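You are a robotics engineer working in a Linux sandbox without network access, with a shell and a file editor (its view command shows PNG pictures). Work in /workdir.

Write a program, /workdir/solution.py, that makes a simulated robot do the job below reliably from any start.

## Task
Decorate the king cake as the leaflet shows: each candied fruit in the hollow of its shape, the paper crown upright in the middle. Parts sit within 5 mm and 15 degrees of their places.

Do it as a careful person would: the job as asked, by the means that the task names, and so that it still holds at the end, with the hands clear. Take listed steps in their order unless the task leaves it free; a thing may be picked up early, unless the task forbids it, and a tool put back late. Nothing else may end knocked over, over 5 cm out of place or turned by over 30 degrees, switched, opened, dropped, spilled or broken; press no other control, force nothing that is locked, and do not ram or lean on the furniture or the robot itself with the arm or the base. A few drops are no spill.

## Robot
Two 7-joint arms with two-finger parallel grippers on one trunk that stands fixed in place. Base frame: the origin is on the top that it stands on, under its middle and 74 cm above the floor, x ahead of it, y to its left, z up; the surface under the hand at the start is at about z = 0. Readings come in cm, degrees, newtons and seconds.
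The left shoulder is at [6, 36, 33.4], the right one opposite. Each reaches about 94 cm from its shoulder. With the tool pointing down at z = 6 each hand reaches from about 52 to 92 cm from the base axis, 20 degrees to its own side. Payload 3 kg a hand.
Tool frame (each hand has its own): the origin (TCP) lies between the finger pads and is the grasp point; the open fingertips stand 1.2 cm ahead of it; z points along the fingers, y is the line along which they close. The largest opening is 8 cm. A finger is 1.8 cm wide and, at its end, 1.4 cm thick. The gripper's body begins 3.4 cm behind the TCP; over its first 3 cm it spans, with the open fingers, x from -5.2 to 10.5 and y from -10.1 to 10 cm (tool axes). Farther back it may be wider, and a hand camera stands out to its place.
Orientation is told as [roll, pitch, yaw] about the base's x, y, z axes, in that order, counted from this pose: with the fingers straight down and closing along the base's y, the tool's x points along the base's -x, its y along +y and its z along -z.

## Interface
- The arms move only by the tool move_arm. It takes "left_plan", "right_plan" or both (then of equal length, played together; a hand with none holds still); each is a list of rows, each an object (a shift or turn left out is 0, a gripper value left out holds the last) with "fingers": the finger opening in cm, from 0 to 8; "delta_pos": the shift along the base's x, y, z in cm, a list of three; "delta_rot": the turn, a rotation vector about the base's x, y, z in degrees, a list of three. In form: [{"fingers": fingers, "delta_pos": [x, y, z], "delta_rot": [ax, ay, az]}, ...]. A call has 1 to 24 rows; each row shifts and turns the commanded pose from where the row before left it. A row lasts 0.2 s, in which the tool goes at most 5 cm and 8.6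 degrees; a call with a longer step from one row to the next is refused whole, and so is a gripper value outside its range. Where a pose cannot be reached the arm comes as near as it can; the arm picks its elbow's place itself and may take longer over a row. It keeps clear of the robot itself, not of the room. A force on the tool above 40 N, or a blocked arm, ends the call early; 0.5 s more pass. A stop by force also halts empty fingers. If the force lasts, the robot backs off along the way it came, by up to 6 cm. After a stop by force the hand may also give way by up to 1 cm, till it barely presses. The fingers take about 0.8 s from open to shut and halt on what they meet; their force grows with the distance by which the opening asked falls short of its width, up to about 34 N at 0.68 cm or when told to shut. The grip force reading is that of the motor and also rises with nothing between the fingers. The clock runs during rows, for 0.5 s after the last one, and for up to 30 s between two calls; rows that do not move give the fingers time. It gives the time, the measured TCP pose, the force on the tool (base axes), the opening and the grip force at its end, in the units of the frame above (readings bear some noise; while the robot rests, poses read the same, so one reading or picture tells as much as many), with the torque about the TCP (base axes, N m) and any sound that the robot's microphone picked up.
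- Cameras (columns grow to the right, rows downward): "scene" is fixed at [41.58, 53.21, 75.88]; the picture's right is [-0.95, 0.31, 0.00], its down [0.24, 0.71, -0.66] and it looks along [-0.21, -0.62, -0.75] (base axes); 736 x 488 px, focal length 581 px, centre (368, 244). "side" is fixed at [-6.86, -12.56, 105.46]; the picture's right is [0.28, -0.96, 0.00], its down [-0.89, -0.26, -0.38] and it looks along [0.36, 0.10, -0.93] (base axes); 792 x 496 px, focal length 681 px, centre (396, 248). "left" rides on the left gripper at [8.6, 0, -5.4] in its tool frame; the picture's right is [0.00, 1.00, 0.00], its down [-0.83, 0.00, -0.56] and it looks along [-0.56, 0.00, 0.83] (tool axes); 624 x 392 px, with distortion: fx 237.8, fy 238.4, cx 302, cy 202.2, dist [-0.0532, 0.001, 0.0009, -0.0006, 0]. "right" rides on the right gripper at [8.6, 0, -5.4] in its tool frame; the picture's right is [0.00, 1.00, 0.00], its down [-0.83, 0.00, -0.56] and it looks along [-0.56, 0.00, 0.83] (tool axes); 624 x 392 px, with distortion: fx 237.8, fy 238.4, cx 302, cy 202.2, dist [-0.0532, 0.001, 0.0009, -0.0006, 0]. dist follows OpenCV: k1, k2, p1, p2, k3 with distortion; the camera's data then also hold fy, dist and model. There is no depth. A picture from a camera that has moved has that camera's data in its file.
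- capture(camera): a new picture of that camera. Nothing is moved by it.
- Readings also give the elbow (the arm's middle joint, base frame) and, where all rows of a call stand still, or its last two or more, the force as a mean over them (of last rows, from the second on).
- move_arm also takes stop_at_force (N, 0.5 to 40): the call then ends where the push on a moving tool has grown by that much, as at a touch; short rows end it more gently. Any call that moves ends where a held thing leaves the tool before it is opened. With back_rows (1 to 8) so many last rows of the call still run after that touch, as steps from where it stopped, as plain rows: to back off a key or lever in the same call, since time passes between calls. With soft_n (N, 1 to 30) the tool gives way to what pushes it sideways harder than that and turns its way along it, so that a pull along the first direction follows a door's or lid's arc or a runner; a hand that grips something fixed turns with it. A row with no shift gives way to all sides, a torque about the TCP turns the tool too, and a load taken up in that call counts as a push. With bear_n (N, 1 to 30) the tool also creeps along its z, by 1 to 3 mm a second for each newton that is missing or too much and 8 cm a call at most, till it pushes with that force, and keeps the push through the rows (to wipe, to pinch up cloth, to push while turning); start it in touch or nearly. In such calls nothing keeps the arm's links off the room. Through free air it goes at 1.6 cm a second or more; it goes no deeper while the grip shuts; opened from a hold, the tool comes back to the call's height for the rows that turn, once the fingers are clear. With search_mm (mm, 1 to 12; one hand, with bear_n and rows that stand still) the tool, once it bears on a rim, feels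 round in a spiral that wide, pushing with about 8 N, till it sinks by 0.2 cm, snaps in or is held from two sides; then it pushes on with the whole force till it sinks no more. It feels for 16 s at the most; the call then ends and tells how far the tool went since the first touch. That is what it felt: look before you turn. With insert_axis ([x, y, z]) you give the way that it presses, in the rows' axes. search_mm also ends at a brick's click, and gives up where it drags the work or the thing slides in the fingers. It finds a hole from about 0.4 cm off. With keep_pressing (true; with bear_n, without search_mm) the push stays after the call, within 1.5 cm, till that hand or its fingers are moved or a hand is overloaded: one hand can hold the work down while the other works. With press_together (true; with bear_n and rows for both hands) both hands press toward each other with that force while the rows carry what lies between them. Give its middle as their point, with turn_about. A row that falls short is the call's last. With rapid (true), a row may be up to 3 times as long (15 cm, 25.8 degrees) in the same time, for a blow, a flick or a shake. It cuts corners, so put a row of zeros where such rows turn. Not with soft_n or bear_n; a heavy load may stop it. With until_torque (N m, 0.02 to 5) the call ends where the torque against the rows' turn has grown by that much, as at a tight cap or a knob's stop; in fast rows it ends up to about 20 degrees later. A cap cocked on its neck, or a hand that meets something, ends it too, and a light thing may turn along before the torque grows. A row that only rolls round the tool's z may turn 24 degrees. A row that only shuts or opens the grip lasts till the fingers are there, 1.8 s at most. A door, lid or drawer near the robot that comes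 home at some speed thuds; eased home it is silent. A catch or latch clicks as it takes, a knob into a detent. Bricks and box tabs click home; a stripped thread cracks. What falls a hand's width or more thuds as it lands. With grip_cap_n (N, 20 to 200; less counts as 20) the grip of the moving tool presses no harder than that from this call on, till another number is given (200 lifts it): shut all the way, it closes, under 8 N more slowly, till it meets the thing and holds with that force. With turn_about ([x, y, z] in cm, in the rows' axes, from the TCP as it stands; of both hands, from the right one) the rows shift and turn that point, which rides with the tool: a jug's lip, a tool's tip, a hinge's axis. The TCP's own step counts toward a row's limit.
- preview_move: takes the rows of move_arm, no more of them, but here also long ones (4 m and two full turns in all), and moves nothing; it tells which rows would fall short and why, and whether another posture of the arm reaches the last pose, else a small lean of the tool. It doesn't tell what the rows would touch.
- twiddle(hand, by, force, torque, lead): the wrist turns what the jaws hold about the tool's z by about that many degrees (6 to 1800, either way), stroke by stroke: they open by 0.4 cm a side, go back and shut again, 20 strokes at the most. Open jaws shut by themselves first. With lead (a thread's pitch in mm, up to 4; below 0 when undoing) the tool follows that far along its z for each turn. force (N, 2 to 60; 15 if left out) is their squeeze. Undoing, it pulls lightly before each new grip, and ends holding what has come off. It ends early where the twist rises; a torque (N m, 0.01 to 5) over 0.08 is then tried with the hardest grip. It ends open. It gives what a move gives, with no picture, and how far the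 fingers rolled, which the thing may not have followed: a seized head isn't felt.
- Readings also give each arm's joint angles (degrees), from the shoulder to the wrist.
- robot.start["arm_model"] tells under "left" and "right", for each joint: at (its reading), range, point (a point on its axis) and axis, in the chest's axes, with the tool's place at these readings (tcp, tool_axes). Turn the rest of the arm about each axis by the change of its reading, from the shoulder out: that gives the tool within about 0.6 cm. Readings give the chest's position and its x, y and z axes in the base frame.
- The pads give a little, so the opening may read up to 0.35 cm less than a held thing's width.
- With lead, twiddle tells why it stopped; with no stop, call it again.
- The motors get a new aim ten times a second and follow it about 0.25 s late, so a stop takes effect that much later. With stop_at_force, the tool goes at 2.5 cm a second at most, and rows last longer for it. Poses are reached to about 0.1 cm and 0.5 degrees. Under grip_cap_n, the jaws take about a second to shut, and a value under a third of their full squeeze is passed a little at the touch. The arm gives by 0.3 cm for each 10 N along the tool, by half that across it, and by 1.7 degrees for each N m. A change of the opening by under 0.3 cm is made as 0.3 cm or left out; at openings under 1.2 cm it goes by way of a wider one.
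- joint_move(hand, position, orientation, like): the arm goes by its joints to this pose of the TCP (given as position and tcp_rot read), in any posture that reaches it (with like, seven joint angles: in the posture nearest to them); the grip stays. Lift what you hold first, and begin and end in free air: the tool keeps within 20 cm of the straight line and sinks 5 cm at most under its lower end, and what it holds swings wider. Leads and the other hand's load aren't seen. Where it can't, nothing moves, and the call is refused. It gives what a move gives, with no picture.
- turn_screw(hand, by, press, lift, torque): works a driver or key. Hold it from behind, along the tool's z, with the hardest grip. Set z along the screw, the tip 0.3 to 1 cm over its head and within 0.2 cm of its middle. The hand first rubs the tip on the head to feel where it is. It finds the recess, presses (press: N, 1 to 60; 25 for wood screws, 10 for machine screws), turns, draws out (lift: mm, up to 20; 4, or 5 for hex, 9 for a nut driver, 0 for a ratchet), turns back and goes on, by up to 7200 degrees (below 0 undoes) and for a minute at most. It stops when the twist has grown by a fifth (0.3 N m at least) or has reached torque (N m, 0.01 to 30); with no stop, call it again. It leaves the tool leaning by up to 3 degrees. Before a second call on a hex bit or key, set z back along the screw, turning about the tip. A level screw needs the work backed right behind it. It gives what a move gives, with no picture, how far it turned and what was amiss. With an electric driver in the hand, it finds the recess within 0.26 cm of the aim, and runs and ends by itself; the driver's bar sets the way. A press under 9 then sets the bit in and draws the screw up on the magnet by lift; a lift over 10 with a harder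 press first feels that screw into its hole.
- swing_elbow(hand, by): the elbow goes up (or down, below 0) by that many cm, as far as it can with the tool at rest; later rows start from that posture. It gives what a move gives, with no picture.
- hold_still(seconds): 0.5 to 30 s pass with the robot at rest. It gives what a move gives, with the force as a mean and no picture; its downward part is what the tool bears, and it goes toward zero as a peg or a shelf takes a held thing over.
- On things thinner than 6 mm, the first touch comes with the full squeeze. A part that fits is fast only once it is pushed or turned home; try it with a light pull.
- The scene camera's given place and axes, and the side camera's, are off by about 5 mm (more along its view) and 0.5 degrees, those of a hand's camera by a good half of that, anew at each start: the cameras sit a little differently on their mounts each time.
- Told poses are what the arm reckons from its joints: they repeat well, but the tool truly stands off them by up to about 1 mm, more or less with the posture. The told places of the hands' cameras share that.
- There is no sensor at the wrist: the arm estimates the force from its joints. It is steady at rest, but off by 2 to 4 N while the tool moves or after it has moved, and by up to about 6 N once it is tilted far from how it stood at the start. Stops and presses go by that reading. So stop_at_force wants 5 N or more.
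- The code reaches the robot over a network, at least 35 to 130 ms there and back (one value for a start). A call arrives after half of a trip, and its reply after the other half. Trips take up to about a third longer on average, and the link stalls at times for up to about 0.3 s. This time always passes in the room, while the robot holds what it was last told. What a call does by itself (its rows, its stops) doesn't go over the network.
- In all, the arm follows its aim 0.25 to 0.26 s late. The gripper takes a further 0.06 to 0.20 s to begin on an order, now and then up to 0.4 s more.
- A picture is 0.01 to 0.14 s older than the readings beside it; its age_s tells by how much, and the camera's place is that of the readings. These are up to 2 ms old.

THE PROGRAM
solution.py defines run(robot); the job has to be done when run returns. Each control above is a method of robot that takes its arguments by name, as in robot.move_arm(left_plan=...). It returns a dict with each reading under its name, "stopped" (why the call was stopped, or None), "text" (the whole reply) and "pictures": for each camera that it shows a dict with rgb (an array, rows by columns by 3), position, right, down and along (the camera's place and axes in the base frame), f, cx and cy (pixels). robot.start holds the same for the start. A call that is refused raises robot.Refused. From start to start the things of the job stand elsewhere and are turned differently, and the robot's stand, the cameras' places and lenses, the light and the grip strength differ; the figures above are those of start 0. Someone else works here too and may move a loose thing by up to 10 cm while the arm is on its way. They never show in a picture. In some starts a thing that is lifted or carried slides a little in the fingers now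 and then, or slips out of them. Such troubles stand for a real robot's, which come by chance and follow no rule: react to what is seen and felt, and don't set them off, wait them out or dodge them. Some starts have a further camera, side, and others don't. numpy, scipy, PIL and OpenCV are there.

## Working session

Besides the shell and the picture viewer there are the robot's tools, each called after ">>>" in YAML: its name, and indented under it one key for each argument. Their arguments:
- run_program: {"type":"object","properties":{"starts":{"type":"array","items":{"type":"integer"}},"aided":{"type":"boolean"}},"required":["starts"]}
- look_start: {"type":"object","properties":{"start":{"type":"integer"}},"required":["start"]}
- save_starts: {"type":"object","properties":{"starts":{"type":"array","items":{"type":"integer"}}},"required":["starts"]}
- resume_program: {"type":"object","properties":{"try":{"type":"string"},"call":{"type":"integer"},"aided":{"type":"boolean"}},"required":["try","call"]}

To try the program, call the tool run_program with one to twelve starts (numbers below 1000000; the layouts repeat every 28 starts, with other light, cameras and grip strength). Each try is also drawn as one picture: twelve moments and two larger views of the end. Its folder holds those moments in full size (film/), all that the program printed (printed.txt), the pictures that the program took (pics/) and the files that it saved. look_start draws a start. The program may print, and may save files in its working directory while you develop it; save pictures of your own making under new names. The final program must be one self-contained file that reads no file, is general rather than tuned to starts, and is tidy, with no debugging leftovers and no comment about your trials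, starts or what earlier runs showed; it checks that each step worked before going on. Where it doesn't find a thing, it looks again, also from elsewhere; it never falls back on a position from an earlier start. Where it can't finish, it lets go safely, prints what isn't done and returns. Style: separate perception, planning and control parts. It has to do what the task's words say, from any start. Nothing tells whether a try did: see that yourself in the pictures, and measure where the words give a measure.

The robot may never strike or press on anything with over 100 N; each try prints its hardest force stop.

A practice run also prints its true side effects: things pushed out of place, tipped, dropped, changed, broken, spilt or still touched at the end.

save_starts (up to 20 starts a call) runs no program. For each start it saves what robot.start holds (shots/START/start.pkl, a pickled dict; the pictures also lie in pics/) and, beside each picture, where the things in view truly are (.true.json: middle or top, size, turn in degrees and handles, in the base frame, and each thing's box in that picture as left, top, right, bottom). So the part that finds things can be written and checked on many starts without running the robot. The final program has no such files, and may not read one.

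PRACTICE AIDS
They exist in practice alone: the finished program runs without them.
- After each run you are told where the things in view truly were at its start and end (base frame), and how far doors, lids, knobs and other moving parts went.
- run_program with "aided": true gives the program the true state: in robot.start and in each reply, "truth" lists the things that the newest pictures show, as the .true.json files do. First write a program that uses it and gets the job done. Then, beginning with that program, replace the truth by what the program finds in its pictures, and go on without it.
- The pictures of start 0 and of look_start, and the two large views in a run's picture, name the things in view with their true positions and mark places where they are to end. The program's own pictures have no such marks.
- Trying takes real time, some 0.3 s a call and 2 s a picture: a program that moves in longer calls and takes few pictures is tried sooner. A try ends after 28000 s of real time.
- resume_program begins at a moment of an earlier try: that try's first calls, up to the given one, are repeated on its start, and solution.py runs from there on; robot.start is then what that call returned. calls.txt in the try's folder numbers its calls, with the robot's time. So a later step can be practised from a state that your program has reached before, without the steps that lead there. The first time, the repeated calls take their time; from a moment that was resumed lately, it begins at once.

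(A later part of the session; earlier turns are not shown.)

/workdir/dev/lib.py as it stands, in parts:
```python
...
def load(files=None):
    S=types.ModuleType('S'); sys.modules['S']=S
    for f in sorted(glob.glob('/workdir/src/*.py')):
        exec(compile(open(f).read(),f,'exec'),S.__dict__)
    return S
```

```bash
cd /workdir && cat src/d_control.py src/e_job.py
```

```text
# ======================================================================================
# Control
# ======================================================================================

TOUCH_FORCE = 7.0
LEAST_SQUEEZE = 1.0
BITES = (0.18, 0.36)    # a tenth of a cm gives about 2.5 N, and fruit dents from 7 N on


class Mishap(Exception):
    """A step did not work as planned."""


class Refusal(Mishap):
    """The robot would not make a move."""


class Hands:
    """Moves the arms, works the fingers and keeps the latest readings."""

    def __init__(self, robot):
        self.robot, self.reply = robot, robot.start
        self.aims = {hand: self.pose(hand) for hand in HANDS}

    def pose(self, hand):
        return tool_pose(self.reply, hand)

    def posture(self, hand):
        return np.radians(self.reply[f"{hand}_joint angles"])

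    def opening(self, hand):
        return self.reply[f"{hand}_opening"]

    def squeeze(self, hand):
        return self.reply[f"{hand}_grip_force"]

    def picture(self, camera):
        return self.robot.capture(camera=camera)["pictures"][camera]

    def move(self, hand, points, rot=None, step=2.5, feel=False):
        """Leads the TCP straight through the points; the turn is made on the way to the first."""
        position, start_rot = self.aims[hand]
        rot = start_rot if rot is None else rot
        turn, rows = np.degrees(turns_between(start_rot, rot)), []
        for point in points:
            count = int(np.ceil(max(np.linalg.norm(point - position) / step, np.linalg.norm(turn) / 6, 0.01)))
            rows += [{"delta_pos": ((point - position) / count).tolist(), "delta_rot": (turn / count).tolist()}] * count
            position, turn = point, np.zeros(3)
        guard = {"stop_at_force": TOUCH_FORCE} if feel else {}
        for first in range(0, len(rows), 24):
            self.call("move_arm", **{f"{hand}_plan": rows[first:first + 24]}, **guard)
            if self.reply["stopped"]:
                break
        self.check_arrival(hand, position, rot)

    def joint_move(self, hand, position, rot, posture):
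        orientation = Rotation.from_matrix(rot @ TOOL_DOWN).as_euler("xyz", degrees=True)
        self.call("joint_move", hand=hand, position=position.tolist(), orientation=orientation.tolist(),
                  like=np.degrees(posture).tolist())
        self.check_arrival(hand, position, rot)

    def check_arrival(self, hand, position, rot):
        there, there_rot = self.pose(hand)
        miss = np.linalg.norm(there - position) + 8 * np.linalg.norm(turns_between(there_rot, rot))
        self.aims[hand] = (position, rot) if miss < 0.4 and not self.reply["stopped"] else (there, there_rot)
        if self.reply["stopped"] or miss > 1.0:
            raise Mishap(f"the {hand} hand did not get there: {self.reply['stopped'] or 'it fell short'}")

    def set_fingers(self, hand, opening):
        if abs(self.opening(hand) - opening) > 0.05:
            self.call("move_arm", **{f"{hand}_plan": [{"fingers": round(float(opening), 2)}]})

    def grip_gently(self, hand, width):
        """Shuts the fingers just under the width, a little tighter at each try, till they bear on the part."""
        wide = self.opening(hand)
        for bite in BITES:
            self.set_fingers(hand, width - bite)
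            if self.squeeze(hand) > LEAST_SQUEEZE:
                return
            self.set_fingers(hand, wide)
        raise Mishap("the fingers met nothing")

    def call(self, control, **arguments):
        try:
            self.reply = getattr(self.robot, control)(**arguments)
        except self.robot.Refused as refusal:
            raise Refusal(f"{control} was refused: {refusal}") from refusal


# ======================================================================================
# The job
# ======================================================================================

TRIES_PER_STEP = 12
CAKE_VIEW_DISTANCE = 24.0
TABLE_VIEW_DISTANCE = 32.0


class Job:
    """Surveys the table, then works through the leaflet's steps and checks each of them."""

    def __init__(self, robot):
        self.start = robot.start
        self.scene = Scene()
        self.hands = Hands(robot)
        self.planner = Planner(robot.start, self.scene)
        self.eyes = Perception(self.scene, robot.start)

    # ---- moving and looking ----------------------------------------------------------

    def look(self, camera):
        return self.eyes.view(self.hands.picture(camera), camera, self.hands.reply)

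    def route(self, hand, goal, load=None):
        points = hand_points(self.hands.opening(hand))
        if load:
            points = np.vstack([points, load.points()[::4]])
        return self.planner.route(hand, self.hands.posture(hand), goal, self.hands.posture(other_hand(hand)), points)

    def travel(self, hand, goal, load=None):
        """Brings the arm into a posture along a clear route; load is the held part in the tool frame."""
        if np.abs(self.hands.posture(hand) - goal).max() < 0.06:
            return
        stops = self.route(hand, goal, load)
        if stops is None:
            raise Mishap(f"the {hand} arm has no clear route")
        for stop in stops:
            _, _, position, rot = self.planner.arms[hand].frames(stop)
            try:
                self.hands.joint_move(hand, position[0], rot[0], stop)
            except Refusal:
                self.planner.shun(hand, stop)
                raise

    def park(self, hand):
        self.travel(hand, self.planner.rest[hand])

    def rise(self, hand, level):
        position, _ = self.hands.aims[hand]
        if position[2] < level - 0.3:
            self.hands.move(hand, [np.append(position[:2], level)])

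    def look_from(self, hand, viewpoints):
        """A picture from the first of the viewpoints that the arm gets to, and that viewpoint's bearing."""
        self.park(other_hand(hand))
        for _, bearing, posture in viewpoints[:4]:
            try:
                self.travel(hand, posture)
            except Mishap:
                continue
            return self.look(hand), bearing
        raise Mishap(f"the {hand} hand has no place to look from")

    def look_at(self, point, distance, hands=HANDS):
        """A picture of the point from the hand that has it easiest."""
        options = {hand: self.planner.viewpoints(hand, point, distance) for hand in hands}
        hand = min(options, key=lambda hand: options[hand][0][0] if options[hand] else np.inf)
        return self.look_from(hand, options[hand])[0]

    # ---- the survey ------------------------------------------------------------------

    def survey(self):
        views = [self.eyes.view(picture, camera, self.start) for camera, picture in self.start["pictures"].items()]
        for hand in HANDS:
            self.rise(hand, HIGH_LEVEL)
            views.append(self.look(hand))
        if not self.eyes.find_cake(views):
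            raise Mishap("the cake is not to be seen")
        self.eyes.map_table(views)
        self.planner.choose_rest()
        for hand in HANDS:
            self.park(hand)
        for hand, side in zip(HANDS, (1, -1)):
            views = self.circle_cake(hand)
            self.eyes.calibrate(hand, views)
            views.append(self.look_at(np.append(self.scene.cake.xy + [0, 30 * side], 0), TABLE_VIEW_DISTANCE, [hand]))
            self.eyes.map_table(views)
            self.eyes.spot_parts(views[-1])
        self.planner.choose_rest()

    def circle_cake(self, hand):
        """Pictures of the cake from bearings as far apart as the arm allows."""
        views, bearings = [], []
        middle = np.append(self.scene.cake.xy, CAKE_TOP)
        for distance in (CAKE_VIEW_DISTANCE + 4, CAKE_VIEW_DISTANCE, CAKE_VIEW_DISTANCE - 4):
            def price(viewpoint):
                apart = min((abs(wrap(viewpoint[1] - bearing)) for bearing in bearings), default=0)
                return viewpoint[0] - 2.5 * apart
            view, bearing = self.look_from(hand, sorted(self.planner.viewpoints(hand, middle, distance), key=price))
            views.append(view)
            bearings.append(bearing)
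        return views

    def search(self, kind):
        for hand in HANDS:
            self.park(hand)
        for camera in self.start["pictures"]:
            self.eyes.spot_parts(self.look(camera))

    # ---- one part --------------------------------------------------------------------

    def choose_transfer(self, kind):
        postures = {hand: self.hands.posture(hand) for hand in HANDS}
        for option in self.planner.transfers(self.scene.loose_parts(kind), self.scene.empty_seats(kind), postures):
            hand = option.pick.hold.hand
            rest, points = self.planner.rest[other_hand(hand)], hand_points(option.pick.opening)
            legs = ((postures[hand], option.pick.posture), (option.pick.posture, option.place.posture))
            if all(self.planner.route(hand, start, goal, rest, points) for start, goal in legs):
                return option
        raise Mishap(f"no hand can bring a {kind.name} to its place")

    def pick_up(self, part, reach):
        """Closes in on the part, looking at each stage, and lifts it. Gives its pose in the tool frame."""
        hand, kind = reach.hold.hand, part.kind
        self.park(other_hand(hand))
        self.hands.set_fingers(hand, reach.opening)
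        self.travel(hand, reach.posture)
        self.sight(part, reach, leeway=2.5)
        position, rot = reach.pose(part)
        above = max(kind.height, FIG.height) + 0.5 - kind.grip_level
        self.hands.move(hand, [np.append(position[:2], self.hands.aims[hand][0][2]), position + above * UP], rot)
        self.sight(part, reach, leeway=1.0)
        position, rot = reach.pose(part)
        self.hands.move(hand, [position + above * UP, position], rot, feel=True)
        self.sight(part, reach, leeway=0.5)
        self.hands.grip_gently(hand, reach.hold.span(kind))
        position, rot = self.hands.pose(hand)
        load = Part(kind, rot.T @ (part.foot - position) * [1, 0, 1], rot.T @ part.rot)
        self.scene.parts.remove(part)
        self.hands.move(hand, [hover_over(position, kind)], step=2.0)
        return self.check_load(self.look(hand), hand, load)

    def sight(self, part, reach, leeway):
        """Looks at the part and its neighbours again, and makes sure that the reach still suits."""
        before, view = replace(part), self.look(reach.hold.hand)
        found = self.eyes.measure(view, part)
        self.eyes.spot_parts(view)
        shift, turn = part.misfit(before)
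        if not found or shift > leeway or turn > 0.45:
            raise Mishap(f"the {part.kind.name} is not where it was")
        if not self.planner.is_clear(reach, part):
            raise Mishap(f"there is no room for the fingers at the {part.kind.name}")

    def check_load(self, view, hand, load):
        seen = self.eyes.measure_held(view, self.hands.pose(hand), load)
        if seen is None:
            raise Mishap(f"the {load.kind.name} is not in the hand")
        return seen

    def set_down(self, load, seat, reach):
        hand, kind = reach.hold.hand, seat.kind
        self.travel(hand, reach.posture, load)
        view = self.look(hand)
        if not self.eyes.follow_cake(view):
            raise Mishap("the cake is not where it was")
        load = self.check_load(view, hand, load)
        position, rot = self.release_pose(load, seat, reach)
        self.hands.move(hand, [np.append(position[:2], self.hands.aims[hand][0][2]), position + 1.2 * UP], rot, 1.5)
        load = self.check_load(self.look(hand), hand, load)
        position, rot = self.release_pose(load, seat, reach)
        self.hands.move(hand, [position + 1.2 * UP, position], rot, feel=True)
        self.hands.set_fingers(hand, reach.opening)
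        part = replace(seat)
        self.scene.parts.append(part)
        self.hands.move(hand, [hover_over(position, kind) + UP], step=1.5)
        if not self.eyes.measure(self.look(hand), part):
            raise Mishap(f"the {kind.name} is not where it was set down")

    @staticmethod
    def release_pose(load, seat, reach):
        position, rot = reach.pose(seat)
        middle = position + rot @ load.middle
        return position + (seat.middle - middle) * [1, 1, 0], rot

    # ---- the whole -------------------------------------------------------------------

    def do_step(self, kind):
        for _ in range(TRIES_PER_STEP):
            if not self.scene.empty_seats(kind):
                return
            try:
                if not self.scene.loose_parts(kind):
                    self.search(kind)
                    continue
                transfer = self.choose_transfer(kind)
                self.set_down(self.pick_up(transfer.part, transfer.pick), transfer.seat, transfer.place)
            except Mishap as mishap:
                print(f"Trying again: {mishap}.")
                self.recover()

    def recover(self):
        for hand in HANDS:
            if self.hands.squeeze(hand) > 0.5:
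                self.hands.set_fingers(hand, self.hands.opening(hand) + 0.7)
            self.rise(hand, HOVER + 2)

    def run(self):
        self.survey()
        for kind in LEAFLET_STEPS:
            self.do_step(kind)
        for hand in HANDS:
            self.park(hand)


def run(robot):
    Job(robot).run()
```

```bash
cd /workdir && cat dev/hooks.py dev/build.sh dev/lib.py dev/truth.py dev/cam.py dev/showlog.py dev/feas.py
```

```text
# ---------------- development hooks (never part of the final program) ----------------
import pickle, sys, time, traceback
np.set_printoptions(precision=2, suppress=True, linewidth=200)
KINDS = {'candied orange': ORANGE, 'candied cherry': CHERRY, 'candied fig': FIG, 'candied pumpkin strip': STRIP, 'paper crown': CROWN}

GRIP_STATS = 0
class Logged:
    def __init__(s, robot):
        s.r = robot; s.start = robot.start; s.Refused = robot.Refused; s.n = 0; s.log = []; s.last = robot.start; s.truth = robot.start.get('truth'); s.notes = []
    def __getattr__(s, name):
        def call(**kw):
            stack = [f.name for f in traceback.extract_stack()[:-1] if not f.name.startswith(('<', '_'))]
            s.n += 1
            try: r = getattr(s.r, name)(**kw)
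            except s.Refused as e:
                s.log.append(dict(n=s.n, name=name, kw=kw, stack=stack, refused=str(e))); raise
            if name != 'capture': s.last = r
            else: s.truth = r.get('truth')
            e = dict(n=s.n, name=name, kw=kw, stack=stack, truth=r.get('truth'), read={k: v for k, v in s.last.items() if k not in ('pictures', 'truth', 'arm_model')})
            if name == 'capture': e['cam'] = {k: v for k, v in r['pictures'][kw['camera']].items() if k != 'rgb'}
            s.log.append(e)
            return r
        return call

def true_part(t):
    c = np.array(t['centre'], float); k = KINDS[t['name']]
    return Part(k, c - k.height / 2 * UP, turn_z(np.radians(t['yaw'])))

class TruePerception:
    def __init__(s, scene, start):
        s.scene = scene; s.start = start
    def view(s, picture, camera, reply):
        return LOG.truth
    def find_cake(s, views):
        for t in sum(views, []):
            if t['name'] == 'king cake': s.scene.put_cake(Flat(np.array(t['centre'][:2]), np.radians(t['yaw'] + 90))); return True
        c = np.array([t['centre'] for t in s.start['truth'] if t['name'].startswith('cand')])
        s.scene.put_cake(Flat(np.array([33.7, (c[:, 1].min() + c[:, 1].max()) / 2]), 0.)); return True
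    def map_table(s, views):
        sc = s.scene
        for t in sum(views, []):
            c = np.array(t['centre'][:2], float); y = np.radians(t['yaw'] + 90)
            if t['name'] == 'king cake': sc.put_cake(Flat(c, y))
            if t['name'] == 'fruit dish' and not sc.dish_under(np.append(c, 0)): sc.dishes.append(Flat(c, y))
            if t['name'] == 'leaflet' and abs(c[1] - sc.cake.xy[1]) < 20: sc.leaflets = [Flat(c - 9.65 * heading(y)[:2], y)]
        if not sc.leaflets: sc.leaflets = [Flat(sc.cake.xy + [16, 2], 0.)]
        sc.far_edge = sc.cake.xy[0] + 39; sc.right_edge = sc.cake.xy[1] - 60; sc.left_edge = sc.cake.xy[1] + 50
        if not sc.parts: s.spot_parts(s.start['truth'])
    def calibrate(s, hand, views): s.map_table(views)
    def follow_cake(s, view):
        s.map_table([view]); return True
    def set(s, p, q):
        p.foot = q.foot
        if p.kind is CROWN: p.rot = turn_z(p.yaw + wrap(q.yaw - p.yaw, np.pi / 4))
        elif not p.kind.is_round: p.rot = turn_z(p.yaw + wrap(q.yaw - p.yaw, np.pi))
    def spot_parts(s, view):
        for k in LEAFLET_STEPS:
            seen = [true_part(t) for t in view if KINDS.get(t['name']) is k]; known = [p for p in s.scene.parts if p.kind is k]
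            if not seen: continue
            D = np.array([[min(np.linalg.norm(a.foot - b.foot), 12) for b in known] for a in seen]).reshape(len(seen), len(known))
            used = set()
            for i, j in zip(*linear_sum_assignment(D)):
                if D[i, j] < 2 or len(known) == (1 if k is CROWN else 3): s.set(known[j], seen[i]); used.add(i)
            s.scene.parts += [p for i, p in enumerate(seen) if i not in used]
    def measure(s, view, part):
        seen = [true_part(t) for t in view if KINDS.get(t['name']) is part.kind]
        q = min(seen, key=lambda q: np.linalg.norm(q.foot - part.foot), default=None)
        if q is None or np.linalg.norm(q.foot - part.foot) > 3: print('   truth does not show', part.kind.name, part.foot, None if q is None else q.foot); return q is None and part.foot[2] > 4
        s.set(part, q); return True
    def measure_held(s, view, pose, load):
        p, R = pose; m = p + R @ load.middle
        seen = [t for t in view if KINDS.get(t['name']) is load.kind and np.linalg.norm(t['centre'] - m) < 2]
        if not seen: print('   held not in truth'); return load if LOG.last['left_grip_force'] + LOG.last['right_grip_force'] > 0.8 else None
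        d = np.array(seen[0]['centre']) - m
        if np.linalg.norm(d) > 0.2 or seen[0]['tilt'] > 5: print('   SLIDE', load.kind.name, R.T @ d, 'tilt', seen[0]['tilt'], 'call', LOG.n)
        return Part(load.kind, load.foot + R.T @ d, load.rot)

def _traced(cls, name, show):
    plain = getattr(cls, name)
    def f(self, *a, **k):
        r = plain(self, *a, **k); show(self, r, *a); return r
    setattr(cls, name, f)
_traced(Job, 'choose_transfer', lambda j, t, k: print(f"#{LOG.n} {k.name[:6]} {t.pick.hold.hand[0]}{t.pick.hold.lean_degrees:+d}{'E' * t.pick.hold.by_ends} c{t.cost:.0f} {t.part.foot[:2]}", end=' '))
_traced(Hands, 'grip_gently', lambda h, r, hand, w: print(f"grip {h.opening(hand)} {h.squeeze(hand)}N", end=' '))
def _placed(j, r, load, seat, reach):
    p = j.scene.parts[-1]; print('off', p.middle - seat.middle, round(np.degrees(p.misfit(seat)[1])))
_traced(Job, 'set_down', _placed)

def grip_stats(n):
    plain = Hands.grip_gently
    def f(self, hand, width):
        wide = round(self.opening(hand), 1); out = []
        for k in range(n if width < 5 else 2):
            t = self.reply['time_s']; self.set_fingers(hand, width - BITES[0]); dt = self.reply['time_s'] - t
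            out.append('%.0f' % self.squeeze(hand) + ('L' if dt > 3.5 else '') + ('S' if self.reply['stopped'] else ''))
            self.set_fingers(hand, wide)
        print('[' + ' '.join(out) + ']', end=' ')
        return plain(self, hand, width)
    Hands.grip_gently = f

def run(robot):
    global LOG, Perception
    LOG = Logged(robot); t0 = time.process_time()
    if TRUE_EYES: Perception = TruePerception
    if GRIP_STATS: grip_stats(GRIP_STATS)
    job = Job(LOG)
    try: job.run()
    except Exception: traceback.print_exc(file=sys.stdout)
    finally:
        print('calls', LOG.n, 'pics', sum(e['name'] == 'capture' for e in LOG.log), 'cpu', round(time.process_time() - t0), 'sim', LOG.last['time_s'])
        pickle.dump(dict(log=LOG.log, start={k: v for k, v in robot.start.items() if k != 'pictures'}), open('log.pkl', 'wb'))
#!/bin/bash
# usage: build.sh final | dev | true
cd /workdir; cat src/*.py > solution.py
case $1 in
 dev) cat dev/hooks.py >> solution.py; echo "TRUE_EYES = False" >> solution.py;;
 true) cat dev/hooks.py >> solution.py; echo "TRUE_EYES = True" >> solution.py;;
esac
python3 -m py_compile solution.py && wc -l solution.py
import types,glob,sys
def load(files=None):
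    S=types.ModuleType('S'); sys.modules['S']=S
    for f in sorted(glob.glob('/workdir/src/*.py')):
        exec(compile(open(f).read(),f,'exec'),S.__dict__)
    return S
import pickle, json, glob
CAKE={3:(33.7,2),4:(33.7,2),6:(33.7,7),8:(33.7,2),10:(33.7,2),11:(33.7,-38),13:(33.7,-18),14:(33.7,2),15:(33.7,2),19:(28.7,7),21:(33.7,-48),23:(28.7,-3),26:(33.7,2),27:(33.7,2)}
def things(s):
    th={}
    for f in glob.glob(f'/workdir/shots/{s}/pics/*.true.json'):
        for t in json.load(open(f))['things']: th[(t['name'],tuple(t['centre']))]=t
    return list(th.values())
def start(s): return pickle.load(open(f'/workdir/shots/{s}/start.pkl','rb'))
def true_scene(S,th,cake=None):
    np=S.np; K={'candied orange':S.ORANGE,'candied cherry':S.CHERRY,'candied fig':S.FIG,'candied pumpkin strip':S.STRIP,'paper crown':S.CROWN}
    sc=S.Scene()
    for t in th:
        c=np.array(t['centre'],float); y=np.radians(t['yaw'])
        if t['name'] in K: sc.parts.append(S.Part(K[t['name']],np.array([c[0],c[1],t['foot_top_z'][0]]),S.turn_z(y)))
        if t['name']=='king cake': sc.put_cake(S.Flat(c[:2],y+np.pi/2))
        if t['name']=='fruit dish': sc.dishes.append(S.Flat(c[:2],y+np.pi/2))
    if sc.cake is None: sc.put_cake(S.Flat(np.array(cake,float),0.))
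    for t in th:
        c=np.array(t['centre'],float); y=np.radians(t['yaw'])+np.pi/2
        if t['name']=='leaflet' and abs(c[1]-sc.cake.xy[1])<20: sc.leaflets=[S.Flat(c[:2]-9.65*S.heading(y)[:2],y)]
    if not sc.leaflets: sc.leaflets=[S.Flat(sc.cake.xy+[18,2],0.)]
    sc.far_edge=sc.cake.xy[0]+39; sc.right_edge=sc.cake.xy[1]-60
    sc.left_edge=sc.cake.xy[1]+50; sc.leaflets.append(S.Flat(sc.cake.xy+[13,76],0.))
    return sc
import numpy as np, cv2, json
def load(path):
    d=json.load(open(path[:-4]+'.json')); d['rgb']=cv2.imread(path)[:,:,::-1].copy(); return d
def proj(c,P):
    P=np.asarray(P,float); d=P-np.array(c['position'])
    z=d@np.array(c['along']); x=d@np.array(c['right'])/z; y=d@np.array(c['down'])/z
    if 'dist' in c:
        k1,k2,p1,p2,k3=c['dist']; r2=x*x+y*y; f=1+k1*r2+k2*r2*r2+k3*r2**3
        x,y=x*f+2*p1*x*y+p2*(r2+2*x*x), y*f+p1*(r2+2*y*y)+2*p2*x*y
    return np.stack([c['cx']+c['f']*x,c['cy']+c.get('fy',c['f'])*y],-1)
def rect(c,cx,cy,z,half,ppc):
    n=int(2*half*ppc); g=(np.arange(n)+0.5)/ppc-half
    X,Y=np.meshgrid(cx-g,cy-g,indexing='ij')
    uv=proj(c,np.stack([X,Y,np.full_like(X,z)],-1)).astype(np.float32)
    return cv2.remap(c['rgb'],uv[...,0],uv[...,1],cv2.INTER_CUBIC)
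def rays(c,uv):
    K=np.array([[c['f'],0,c['cx']],[0,c.get('fy',c['f']),c['cy']],[0,0,1.]])
    n=cv2.undistortPointsIter(np.array(uv,float).reshape(-1,1,2),K,np.array(c.get('dist',[0]*5),float),None,None,(3,40,1e-9)).reshape(-1,2)
    return n[:,:1]*np.array(c['right'])+n[:,1:]*np.array(c['down'])+np.array(c['along'])
def onz(c,uv,z):
    r=rays(c,uv); p=np.array(c['position']); return p+r*((z-p[2])/r[:,2:])
import pickle,sys,numpy as np
L=pickle.load(open(f'runs/{sys.argv[1]}/log.pkl','rb'))['log']; a,b=int(sys.argv[2]),int(sys.argv[3])
for e in L:
    if not a<=e['n']<=b: continue
    kw=e['kw']; h=kw.get('hand') or kw.get('camera') or ('left' if 'left_plan' in kw else 'right')
    st='/'.join(x for x in e['stack'] if x not in('run','call','f','do_step','picture'))[-42:]
    if 'refused' in e: print(e['n'],e['name'],st,'REFUSED',np.round(kw.get('position',0),1),np.round(kw.get('orientation',0)),np.round(kw.get('like',0)),e['refused'][:60]); continue
    r=e['read']
    if e['name']=='capture': print(e['n'],'cap',h,st); continue
    print(e['n'],e['name'][:5],h[0],st,r['time_s'],r[h+'_position'],r[h+'_tcp_rot'],'F',r[h+'_ft_force'],'o',r[h+'_opening'],r[h+'_grip_force'],[round(x) for x in r[h+'_joint angles']],r['stopped'] or '', [l for l in r['text'].split('\n') if 'sound' in l or 'heard' in l] or '')
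import sys,time,itertools; sys.path.insert(0,'dev')
import lib,truth,numpy as np
S=lib.load(); np.set_printoptions(precision=1,suppress=True,linewidth=200)
for s in map(int,sys.argv[1:]):
    t0=time.time(); sc=truth.true_scene(S,truth.things(s),truth.CAKE.get(s)); P=S.Planner(truth.start(s),sc)
    P.choose_rest(); out=[]; q=dict(P.rest)
    for k in S.LEAFLET_STEPS:
        while sc.empty_seats(k):
            T=P.transfers(sc.loose_parts(k),sc.empty_seats(k),q)
            if not T: out.append('NONE'); break
            for t in T:
                h=t.pick.hold; o=S.other_hand(h.hand)
                r0=P.route(h.hand,q[h.hand],t.pick.posture,P.rest[o],S.hand_points(t.pick.opening))
                rt=r0 and P.route(h.hand,t.pick.posture,t.place.posture,P.rest[o],S.hand_points(k.width))
                if rt: break
                out.append('x')
            if not P.route(o,q[o],P.rest[o],q[h.hand],S.hand_points(3)): out.append('NOPARK')
            q[o]=P.rest[o]
            out.append(f"{h.hand[0]}{h.lean_degrees:+d}{'E' if h.by_ends else ''}:{t.cost:.0f}"+''.join('' if r and len(r)==1 else c+str(len(r) if r else 'X') for c,r in (('a',r0),('/',rt))))
            t.part.foot=t.seat.foot; t.part.rot=t.seat.rot; q[h.hand]=t.place.posture
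        out.append('|')
    print(s,' '.join(out),'%.0fs'%(time.time()-t0),flush=True)
```

```bash
cd /workdir && ls runs/013_start0 runs/013_start0/pics | head -150; cat runs/013_start0/printed.txt | head -60; cat dev/tile.py; python3 dev/showlog.py 013_start0 1 60 | cut -c1-150
```

```text
runs/013_start0:
calls.txt
film
film.png
log.pkl
pics
printed.txt
solution.py

runs/013_start0/pics:
000_left.json
000_left.png
000_right.json
000_right.png
000_scene.json
000_scene.png
000_side.json
000_side.png
002_left.json
002_left.png
004_right.json
004_right.png
011_left.json
011_left.png
014_left.json
014_left.png
017_left.json
017_left.png
019_left.json
019_left.png
023_right.json
023_right.png
026_right.json
026_right.png
029_right.json
029_right.png
031_right.json
031_right.png
036_right.json
036_right.png
038_right.json
038_right.png
041_right.json
041_right.png
061_right.json
061_right.png
063_right.json
063_right.png
066_right.json
066_right.png
070_right.json
070_right.png
074_right.json
074_right.png
076_right.json
076_right.png
082_right.json
082_right.png
084_right.json
084_right.png
086_right.json
086_right.png
106_right.json
106_right.png
108_right.json
108_right.png
111_right.json
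111_right.png
115_right.json
115_right.png
120_left.json
120_left.png
122_left.json
122_left.png
125_left.json
125_left.png
144_left.json
144_left.png
146_left.json
146_left.png
148_left.json
148_left.png
153_left.json
153_left.png
156_left.json
156_left.png
158_left.json
158_left.png
160_left.json
160_left.png
179_left.json
179_left.png
181_left.json
181_left.png
184_left.json
184_left.png
188_left.json
188_left.png
195_right.json
195_right.png
197_right.json
197_right.png
199_right.json
199_right.png
218_right.json
218_right.png
220_right.json
220_right.png
222_right.json
222_right.png
226_right.json
226_right.png
230_right.json
230_right.png
232_right.json
232_right.png
234_right.json
234_right.png
252_right.json
252_right.png
255_right.json
255_right.png
257_right.json
257_right.png
261_right.json
261_right.png
264_right.json
264_right.png
266_right.json
266_right.png
268_right.json
268_right.png
287_right.json
287_right.png
289_right.json
289_right.png
291_right.json
291_right.png
295_right.json
295_right.png
298_right.json
298_right.png
301_right.json
301_right.png
303_right.json
303_right.png
321_right.json
321_right.png
323_right.json
323_right.png
#24 orange r+0 c2 [25.5 19.3] [5 4 3S 3 3 4 3] grip 1.9 3.7N off [-0.   -0.03  0.05] 0
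#57 orange r+20 c4 [ 35.6 -39.4] Trying again: the orange is not where it was.
#63 orange r-20E c10 [ 36.2 -36.5] [3 3 5 3 3 25 3] grip 3.57 2.6N off [0.1  0.03 0.05] 1
#95 orange l+0 c2 [37.9 15.2] [32S 26 4 4 4 3 3] grip 1.86 3.2N off [-0.   -0.    0.05] 0
#128 pumpki l+30 c5 [ 28.4 -33.9] [9 10 10 11 10 10 9] grip 1.41 10.4N off [0.   0.07 0.1 ] 0
#160 pumpki r+0 c1 [32.5 14.2] [9 10 10 10 10 10 10] grip 1.41 10.4N off [-0.1  0.1  0.1] 0
#195 pumpki r+0 c1 [ 41.3 -38.3] [10 10 10 10 10 10 10] grip 1.41 9.4N off [ 0.1  -0.07  0.1 ] 0
#227 fig r+0 c2 [ 40.  -31.9] [3 4 3 3 4 4 3] grip 2.7 3.6N off [0.07 0.   0.  ] 0
#259 fig r+0 c1 [26.4 13. ] [4 4 3 4 3 3 4] grip 2.7 3.6N off [0.03 0.   0.  ] 0
#291 fig l+20 c3 [ 34.3 -32.8] [3 4 4 3 3 4 3] grip 2.7 3.3N off [0. 0. 0.] 0
#325 cherry r+20 c5 [ 29.9 -40.5] [2 0 0 0 0 0 0] grip 1.86 1.7N off [-0.03 -0.    0.05] 0
#361 cherry r+0 c1 [36.5 21.8] [2 5 2 5 2 5 3] grip 1.98 5.4N off [ 0.   -0.    0.05] 0
#393 cherry r+0 c1 [31.1 20.4] [3 5 2 0 0 0 0] grip 1.9 1.5N off [0.03 0.   0.05] 0
#427 paper  r+42 c12 [ 19.9 -57.4] [2 1] grip 5.43 1.7N Trying again: the right hand did not get there: stopped in row 2 (right hand): the force on the tool changed by as much as was asked; the commanded pose now lies on the row's line, as far along as the tool got.
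calls 453 pics 106 cpu 17 sim 526.0
import sys,cv2,numpy as np
out=sys.argv[1]; cols=int(sys.argv[2]); sc=float(sys.argv[3])
ims=[cv2.imread(f) for f in sys.argv[4:]]
h,w=ims[0].shape[:2]; w=int(w*sc); h=int(h*sc)
r=[]
for f,i in zip(sys.argv[4:],ims):
    i=cv2.resize(i,(w,h),interpolation=cv2.INTER_CUBIC if sc>1 else cv2.INTER_AREA); cv2.putText(i,f.split('/')[-1][:-4],(5,18),0,0.55,(0,255,255),2); r.append(i)
while len(r)%cols: r.append(r[0]*0)
cv2.imwrite(out,np.vstack([np.hstack(r[i:i+cols]) for i in range(0,len(r),cols)]))
1 move_ l survey/rise/move 1.4 [48.37, -3.64, 36.01] [0.0, 0.0, 0.1] F [-0.3, 1.8, -3.3] o 8.02 0.0 [38, 4, 6, 109, 0, 67, 44]  
2 cap left survey/look
3 move_ r survey/rise/move 2.7 [38.39, -56.05, 36.02] [0.0, -0.1, 0.1] F [-0.8, -1.2, -0.2] o 8.02 0.0 [-33, -31, 1, 145, 0, 66, -32]  
4 cap right survey/look
5 joint l survey/park/travel/joint_move 5.5 [47.31, 51.09, 35.97] [-0.3, 0.0, 110.0] F [0.3, -1.0, -0.5] o 8.02 0.1 [-20, -20, 0, 136, 0, 64, 90]  
6 joint r survey/park/travel/joint_move 7.8 [30.93, -50.88, 43.95] [0.1, -0.2, -59.8] F [-0.9, -1.5, 0.7] o 8.02 0.0 [-31, -50, 0, 145, 0, 84, 29]  
7 joint r survey/park/travel/joint_move 10.1 [37.18, -54.01, 36.01] [-0.1, 0.1, -120.2] F [-1.3, -0.5, 0.8] o 8.02 0.1 [-30, -35, 0, 148, 0, 67, 90]  
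8 joint l ey/circle_cake/look_from/travel/joint_move 13.1 [35.25, -10.89, 25.07] [-0.2, 23.5, -60.1] F [2.2, -0.7, -0.2] o 8.02 0.1 [57, 20, 2, 102, -
9 cap left survey/circle_cake/look_from/look
10 joint l ey/circle_cake/look_from/travel/joint_move 18.4 [31.93, -4.81, 21.14] [0.2, 23.4, 120.1] F [1.3, -0.8, -2.7] o 8.02 0.1 [55, -5, 4, 154, 8,
11 cap left survey/circle_cake/look_from/look
12 joint l ey/circle_cake/look_from/travel/joint_move 25.1 [37.21, -6.1, 17.13] [0.3, 23.6, 30.0] F [2.2, 1.4, -0.6] o 8.02 0.1 [40, 13, 8, 128, 29, 4
13 cap left survey/circle_cake/look_from/look
14 joint l survey/look_at/look_from/travel/joint_move 27.5 [36.17, 20.48, 23.52] [0.1, 23.3, -30.0] F [3.6, 0.7, -1.3] o 8.02 0.2 [28, -14, -1, 147, -
15 cap left survey/look_at/look_from/look
16 joint l rcle_cake/look_from/park/travel/joint_move 30.6 [47.31, 51.07, 35.99] [-0.1, 0.0, 110.1] F [1.0, -0.4, -1.8] o 8.02 0.0 [-20, -20, 0, 136, 
17 joint r ey/circle_cake/look_from/travel/joint_move 33.7 [35.26, -5.1, 25.17] [0.2, 23.6, 60.2] F [-0.5, -1.6, 1.4] o 8.02 0.1 [42, -1, 6, 130, -4, 
18 cap right survey/circle_cake/look_from/look
19 joint r ey/circle_cake/look_from/travel/joint_move 39.1 [33.95, -7.55, 21.59] [0.2, 8.3, -119.9] F [-1.7, -1.1, 0.2] o 8.02 0.0 [48, -18, -3, 160, 
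20 cap right survey/circle_cake/look_from/look
21 joint r ey/circle_cake/look_from/travel/joint_move 45.7 [37.21, -9.96, 17.19] [0.0, 23.5, -29.9] F [-1.2, -0.1, -0.1] o 8.02 0.0 [31, -2, 2, 147, 2
22 cap right survey/circle_cake/look_from/look
23 joint r survey/look_at/look_from/travel/joint_move 47.8 [36.63, -37.98, 23.53] [0.1, 23.2, 0.0] F [0.2, -0.1, 1.1] o 8.02 0.0 [-3, -20, 0, 153, -1,
24 cap right survey/look_at/look_from/look
25 move_ r pick_up/set_fingers 50.0 [36.64, -37.93, 23.57] [-0.1, 23.2, -0.1] F [-0.1, 0.2, 0.7] o 3.27 0.1 [-3, -20, 0, 153, -1, 71, -2]  
26 joint r pick_up/travel/joint_move 52.2 [44.92, -12.84, 17.48] [10.6, 14.2, 106.9] F [-0.9, -0.6, 0.4] o 3.27 0.1 [18, 6, 16, 135, -14, 55, -62]  
27 joint r pick_up/travel/joint_move 54.4 [25.51, 19.25, 10.6] [0.0, 0.0, -150.8] F [0.4, -0.5, -0.9] o 3.27 0.1 [36, 32, 35, 118, -29, 39, -119]  
28 cap right pick_up/sight/look
29 move_ r pick_up/move 55.9 [25.54, 19.33, 4.96] [-0.1, -0.1, -151.0] F [0.4, -0.7, 0.3] o 3.27 0.0 [39, 39, 30, 116, -34, 34, -116]  
30 cap right pick_up/sight/look
31 move_ r pick_up/move 58.0 [25.46, 19.26, 2.03] [-0.1, -0.1, -151.0] F [-1.1, -0.2, 0.4] o 3.27 0.2 [41, 42, 28, 115, -37, 32, -114]  
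32 cap right pick_up/sight/look
33 move_ r pick_up/set_fingers 59.1 [25.45, 19.26, 2.04] [-0.1, -0.1, -151.0] F [-0.9, -0.1, 0.4] o 1.94 5.4 [41, 42, 28, 115, -37, 32, -114]  
34 move_ r pick_up/set_fingers 60.1 [25.45, 19.26, 2.04] [-0.1, -0.1, -151.0] F [-1.0, -0.1, 0.4] o 3.34 0.0 [41, 42, 28, 115, -37, 32, -114]  
35 move_ r pick_up/set_fingers 61.2 [25.45, 19.26, 2.04] [-0.1, -0.1, -151.0] F [-1.0, -0.1, 0.6] o 1.94 4.0 [41, 42, 28, 115, -37, 32, -114]  
36 move_ r pick_up/set_fingers 62.2 [25.45, 19.26, 2.04] [-0.1, -0.1, -151.0] F [-1.0, -0.2, 0.4] o 3.34 0.0 [41, 42, 28, 115, -37, 32, -114]  
37 move_ r pick_up/set_fingers 63.8 [25.45, 19.26, 2.04] [-0.1, -0.1, -151.0] F [-1.1, -0.2, 0.5] o 1.9 3.2 [41, 42, 28, 115, -37, 32, -114] stopped i
38 move_ r pick_up/set_fingers 64.8 [25.45, 19.26, 2.04] [-0.1, -0.1, -151.0] F [-1.2, -0.1, 0.5] o 3.31 0.0 [41, 42, 28, 115, -37, 32, -114]  
39 move_ r pick_up/set_fingers 65.8 [25.45, 19.26, 2.03] [-0.1, -0.1, -151.0] F [-1.0, -0.2, 0.5] o 1.9 2.8 [41, 42, 28, 115, -37, 32, -114]  
40 move_ r pick_up/set_fingers 66.8 [25.45, 19.26, 2.03] [-0.1, -0.1, -151.0] F [-1.1, -0.1, 0.5] o 3.31 0.0 [41, 42, 28, 115, -37, 32, -114]  
41 move_ r pick_up/set_fingers 67.9 [25.45, 19.26, 2.03] [-0.1, -0.1, -151.0] F [-1.1, -0.2, 0.4] o 1.9 3.4 [41, 42, 28, 115, -37, 32, -114]  
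42 move_ r pick_up/set_fingers 68.9 [25.45, 19.26, 2.02] [-0.1, -0.1, -151.0] F [-1.1, -0.1, 0.4] o 3.31 0.0 [41, 42, 28, 115, -37, 32, -114]  
43 move_ r pick_up/set_fingers 69.9 [25.45, 19.26, 2.02] [-0.1, -0.1, -151.0] F [-1.1, -0.2, 0.5] o 1.9 3.5 [41, 42, 28, 115, -37, 32, -114]  
44 move_ r pick_up/set_fingers 70.9 [25.45, 19.26, 2.02] [-0.1, -0.1, -151.0] F [-1.2, -0.1, 0.5] o 3.31 0.1 [41, 42, 28, 115, -37, 32, -114]  
45 move_ r pick_up/set_fingers 71.9 [25.45, 19.26, 2.02] [-0.1, -0.1, -151.0] F [-1.1, -0.1, 0.5] o 1.9 3.3 [41, 42, 28, 115, -37, 32, -114]  
46 move_ r pick_up/set_fingers 73.1 [25.45, 19.26, 2.02] [-0.1, -0.1, -151.0] F [-1.1, -0.1, 0.4] o 3.31 0.1 [41, 42, 28, 115, -37, 32, -114]  
47 move_ r pick_up/grip_gently/set_fingers 74.1 [25.45, 19.26, 2.02] [-0.1, -0.1, -151.0] F [-1.0, -0.1, 0.5] o 1.9 3.7 [41, 42, 28, 115, -37, 32, -11
48 move_ r pick_up/move 75.8 [25.36, 19.18, 10.59] [-0.1, -0.1, -151.0] F [-0.4, 0.2, -0.2] o 1.9 3.7 [35, 32, 36, 118, -30, 39, -119]  
49 cap right pick_up/look
50 joint r set_down/travel/joint_move 77.9 [37.89, -15.32, 10.59] [-0.1, 0.0, 120.0] F [-1.4, 0.4, -1.0] o 1.9 3.6 [30, 1, 3, 160, 0, 19, -87]  
51 cap right set_down/look
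52 move_ r set_down/move 79.2 [37.78, -15.2, 8.19] [0.0, 0.1, 120.2] F [-1.1, 0.7, 0.5] o 1.9 3.4 [30, 6, 3, 159, -2, 15, -86]  
53 cap right set_down/look
54 move_ r set_down/move 80.6 [37.91, -15.17, 6.99] [0.0, 0.1, 120.1] F [-2.2, 0.7, 0.9] o 1.9 3.9 [30, 9, 3, 159, -2, 13, -85]  
55 move_ r set_down/set_fingers 81.6 [37.91, -15.17, 6.98] [0.0, 0.1, 120.1] F [-2.1, 0.6, 1.1] o 2.58 0.0 [30, 9, 3, 159, -2, 13, -85]  
56 move_ r set_down/move 83.0 [37.82, -15.18, 11.57] [0.0, 0.1, 120.1] F [-1.2, -0.3, 1.0] o 2.58 0.0 [29, -1, 4, 160, 0, 21, -87]  
57 cap right set_down/look
58 move_ r pick_up/set_fingers 84.8 [37.83, -15.17, 11.55] [0.0, 0.1, 120.1] F [-1.0, -0.3, 1.1] o 3.31 0.2 [29, -1, 4, 160, 0, 21, -87]  
59 joint r pick_up/travel/joint_move 87.1 [35.6, -39.41, 10.57] [0.1, 19.9, 32.9] F [-1.3, -1.2, 1.6] o 3.31 0.1 [-7, -5, 4, 163, -18, 39, -20]  
60 cap right pick_up/sight/look
```

View /workdir/start0/pics/000_scene.png

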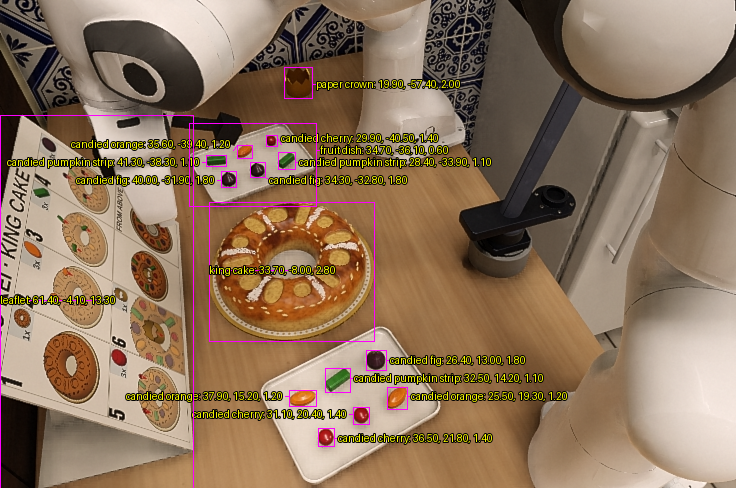

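```bash
cd /workdir && cat > dev/data.py <<'EOF'
import pickle,glob,cv2,json,numpy as np
def run(name):
    D=pickle.load(open(f'/workdir/runs/{name}/log.pkl','rb')); L=D['log']; st=dict(D['start'])
    fs=sorted(glob.glob(f'/workdir/runs/{name}/pics/*.png'))
    def pic(f):
        d=json.load(open(f[:-4]+'.json')); d={k:(np.array(v) if isinstance(v,list) else v) for k,v in d.items()}; d['rgb']=cv2.imread(f)[:,:,::-1].copy(); return d
    st['pictures']={f.split('_')[-1][:-4]:pic(f) for f in fs if '/000_' in f}
    fs=[f for f in fs if '/000_' not in f]; caps=[e for e in L if e['name']=='capture']
    for e,f in zip(caps,fs):
        assert f.endswith(e['kw']['camera']+'.png'),(f,e['n'])
        e['file']=f; e['camera']=e['kw']['camera']; e['pic']=dict(e['cam'],rgb=cv2.imread(f)[:,:,::-1].copy())
        e['where']='/'.join(x for x in e['stack'] if x not in('run','call','f','do_step','picture','look'))
    return st,caps[:len(fs)]
EOF
python3 - <<'EOF'
import sys; sys.path.insert(0,'dev')
import data,cv2,numpy as np
for r in ['013_start0','013_start1','013_start9','013_start18']:
    st,C=data.run(r); print(r,len(C),list(st['pictures']))
st,C=data.run('013_start0')
print(C[10]['cam']); print(C[10]['truth'][:3])
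ims=[c['pic']['rgb'][:,:,::-1] for c in C[:9]]
cv2.imwrite('dev/t.png',np.vstack([np.hstack(ims[i:i+3]) for i in range(0,9,3)]))
ims=[c['pic']['rgb'][:,:,::-1] for c in C[9:18]]
cv2.imwrite('dev/z.png',np.vstack([np.hstack(ims[i:i+3]) for i in range(0,9,3)]))
EOF
```

```text
013_start0 106 ['left', 'right', 'scene', 'side']
013_start1 107 ['left', 'right', 'scene', 'side']
013_start9 161 ['left', 'right', 'scene', 'side']
013_start18 104 ['left', 'right', 'scene', 'side']
{'position': array([32.96, 23.48, 15.94]), 'right': array([ 0.4864, -0.8738, -0.0019]), 'down': array([-0.7216, -0.4029,  0.5629]), 'along': array([-0.4927, -0.2724, -0.8264]), 'f': 237.8, 'cx': 302.0, 'cy': 202.2, 'fy': 238.4, 'dist': array([-0.0532,  0.001 ,  0.0009, -0.0006,  0.    ]), 'model': 'radial', 'age_s': 0.051}
[{'name': 'candied orange', 'centre': [25.5, 19.3, 1.2], 'size': [3.7, 2.0, 1.5], 'yaw': 29.0, 'tilt': 0, 'foot_top_z': [0.4, 1.9]}, {'name': 'candied cherry', 'centre': [29.9, -40.5, 1.4], 'size': [2.2, 2.2, 1.9], 'yaw': -3.0, 'tilt': 0, 'foot_top_z': [0.4, 2.3]}, {'name': 'candied pumpkin strip', 'centre': [32.5, 14.2, 1.1], 'size': [3.7, 1.4, 1.4], 'yaw': 21.0, 'tilt': 0, 'foot_top_z': [0.4, 1.9]}]
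```

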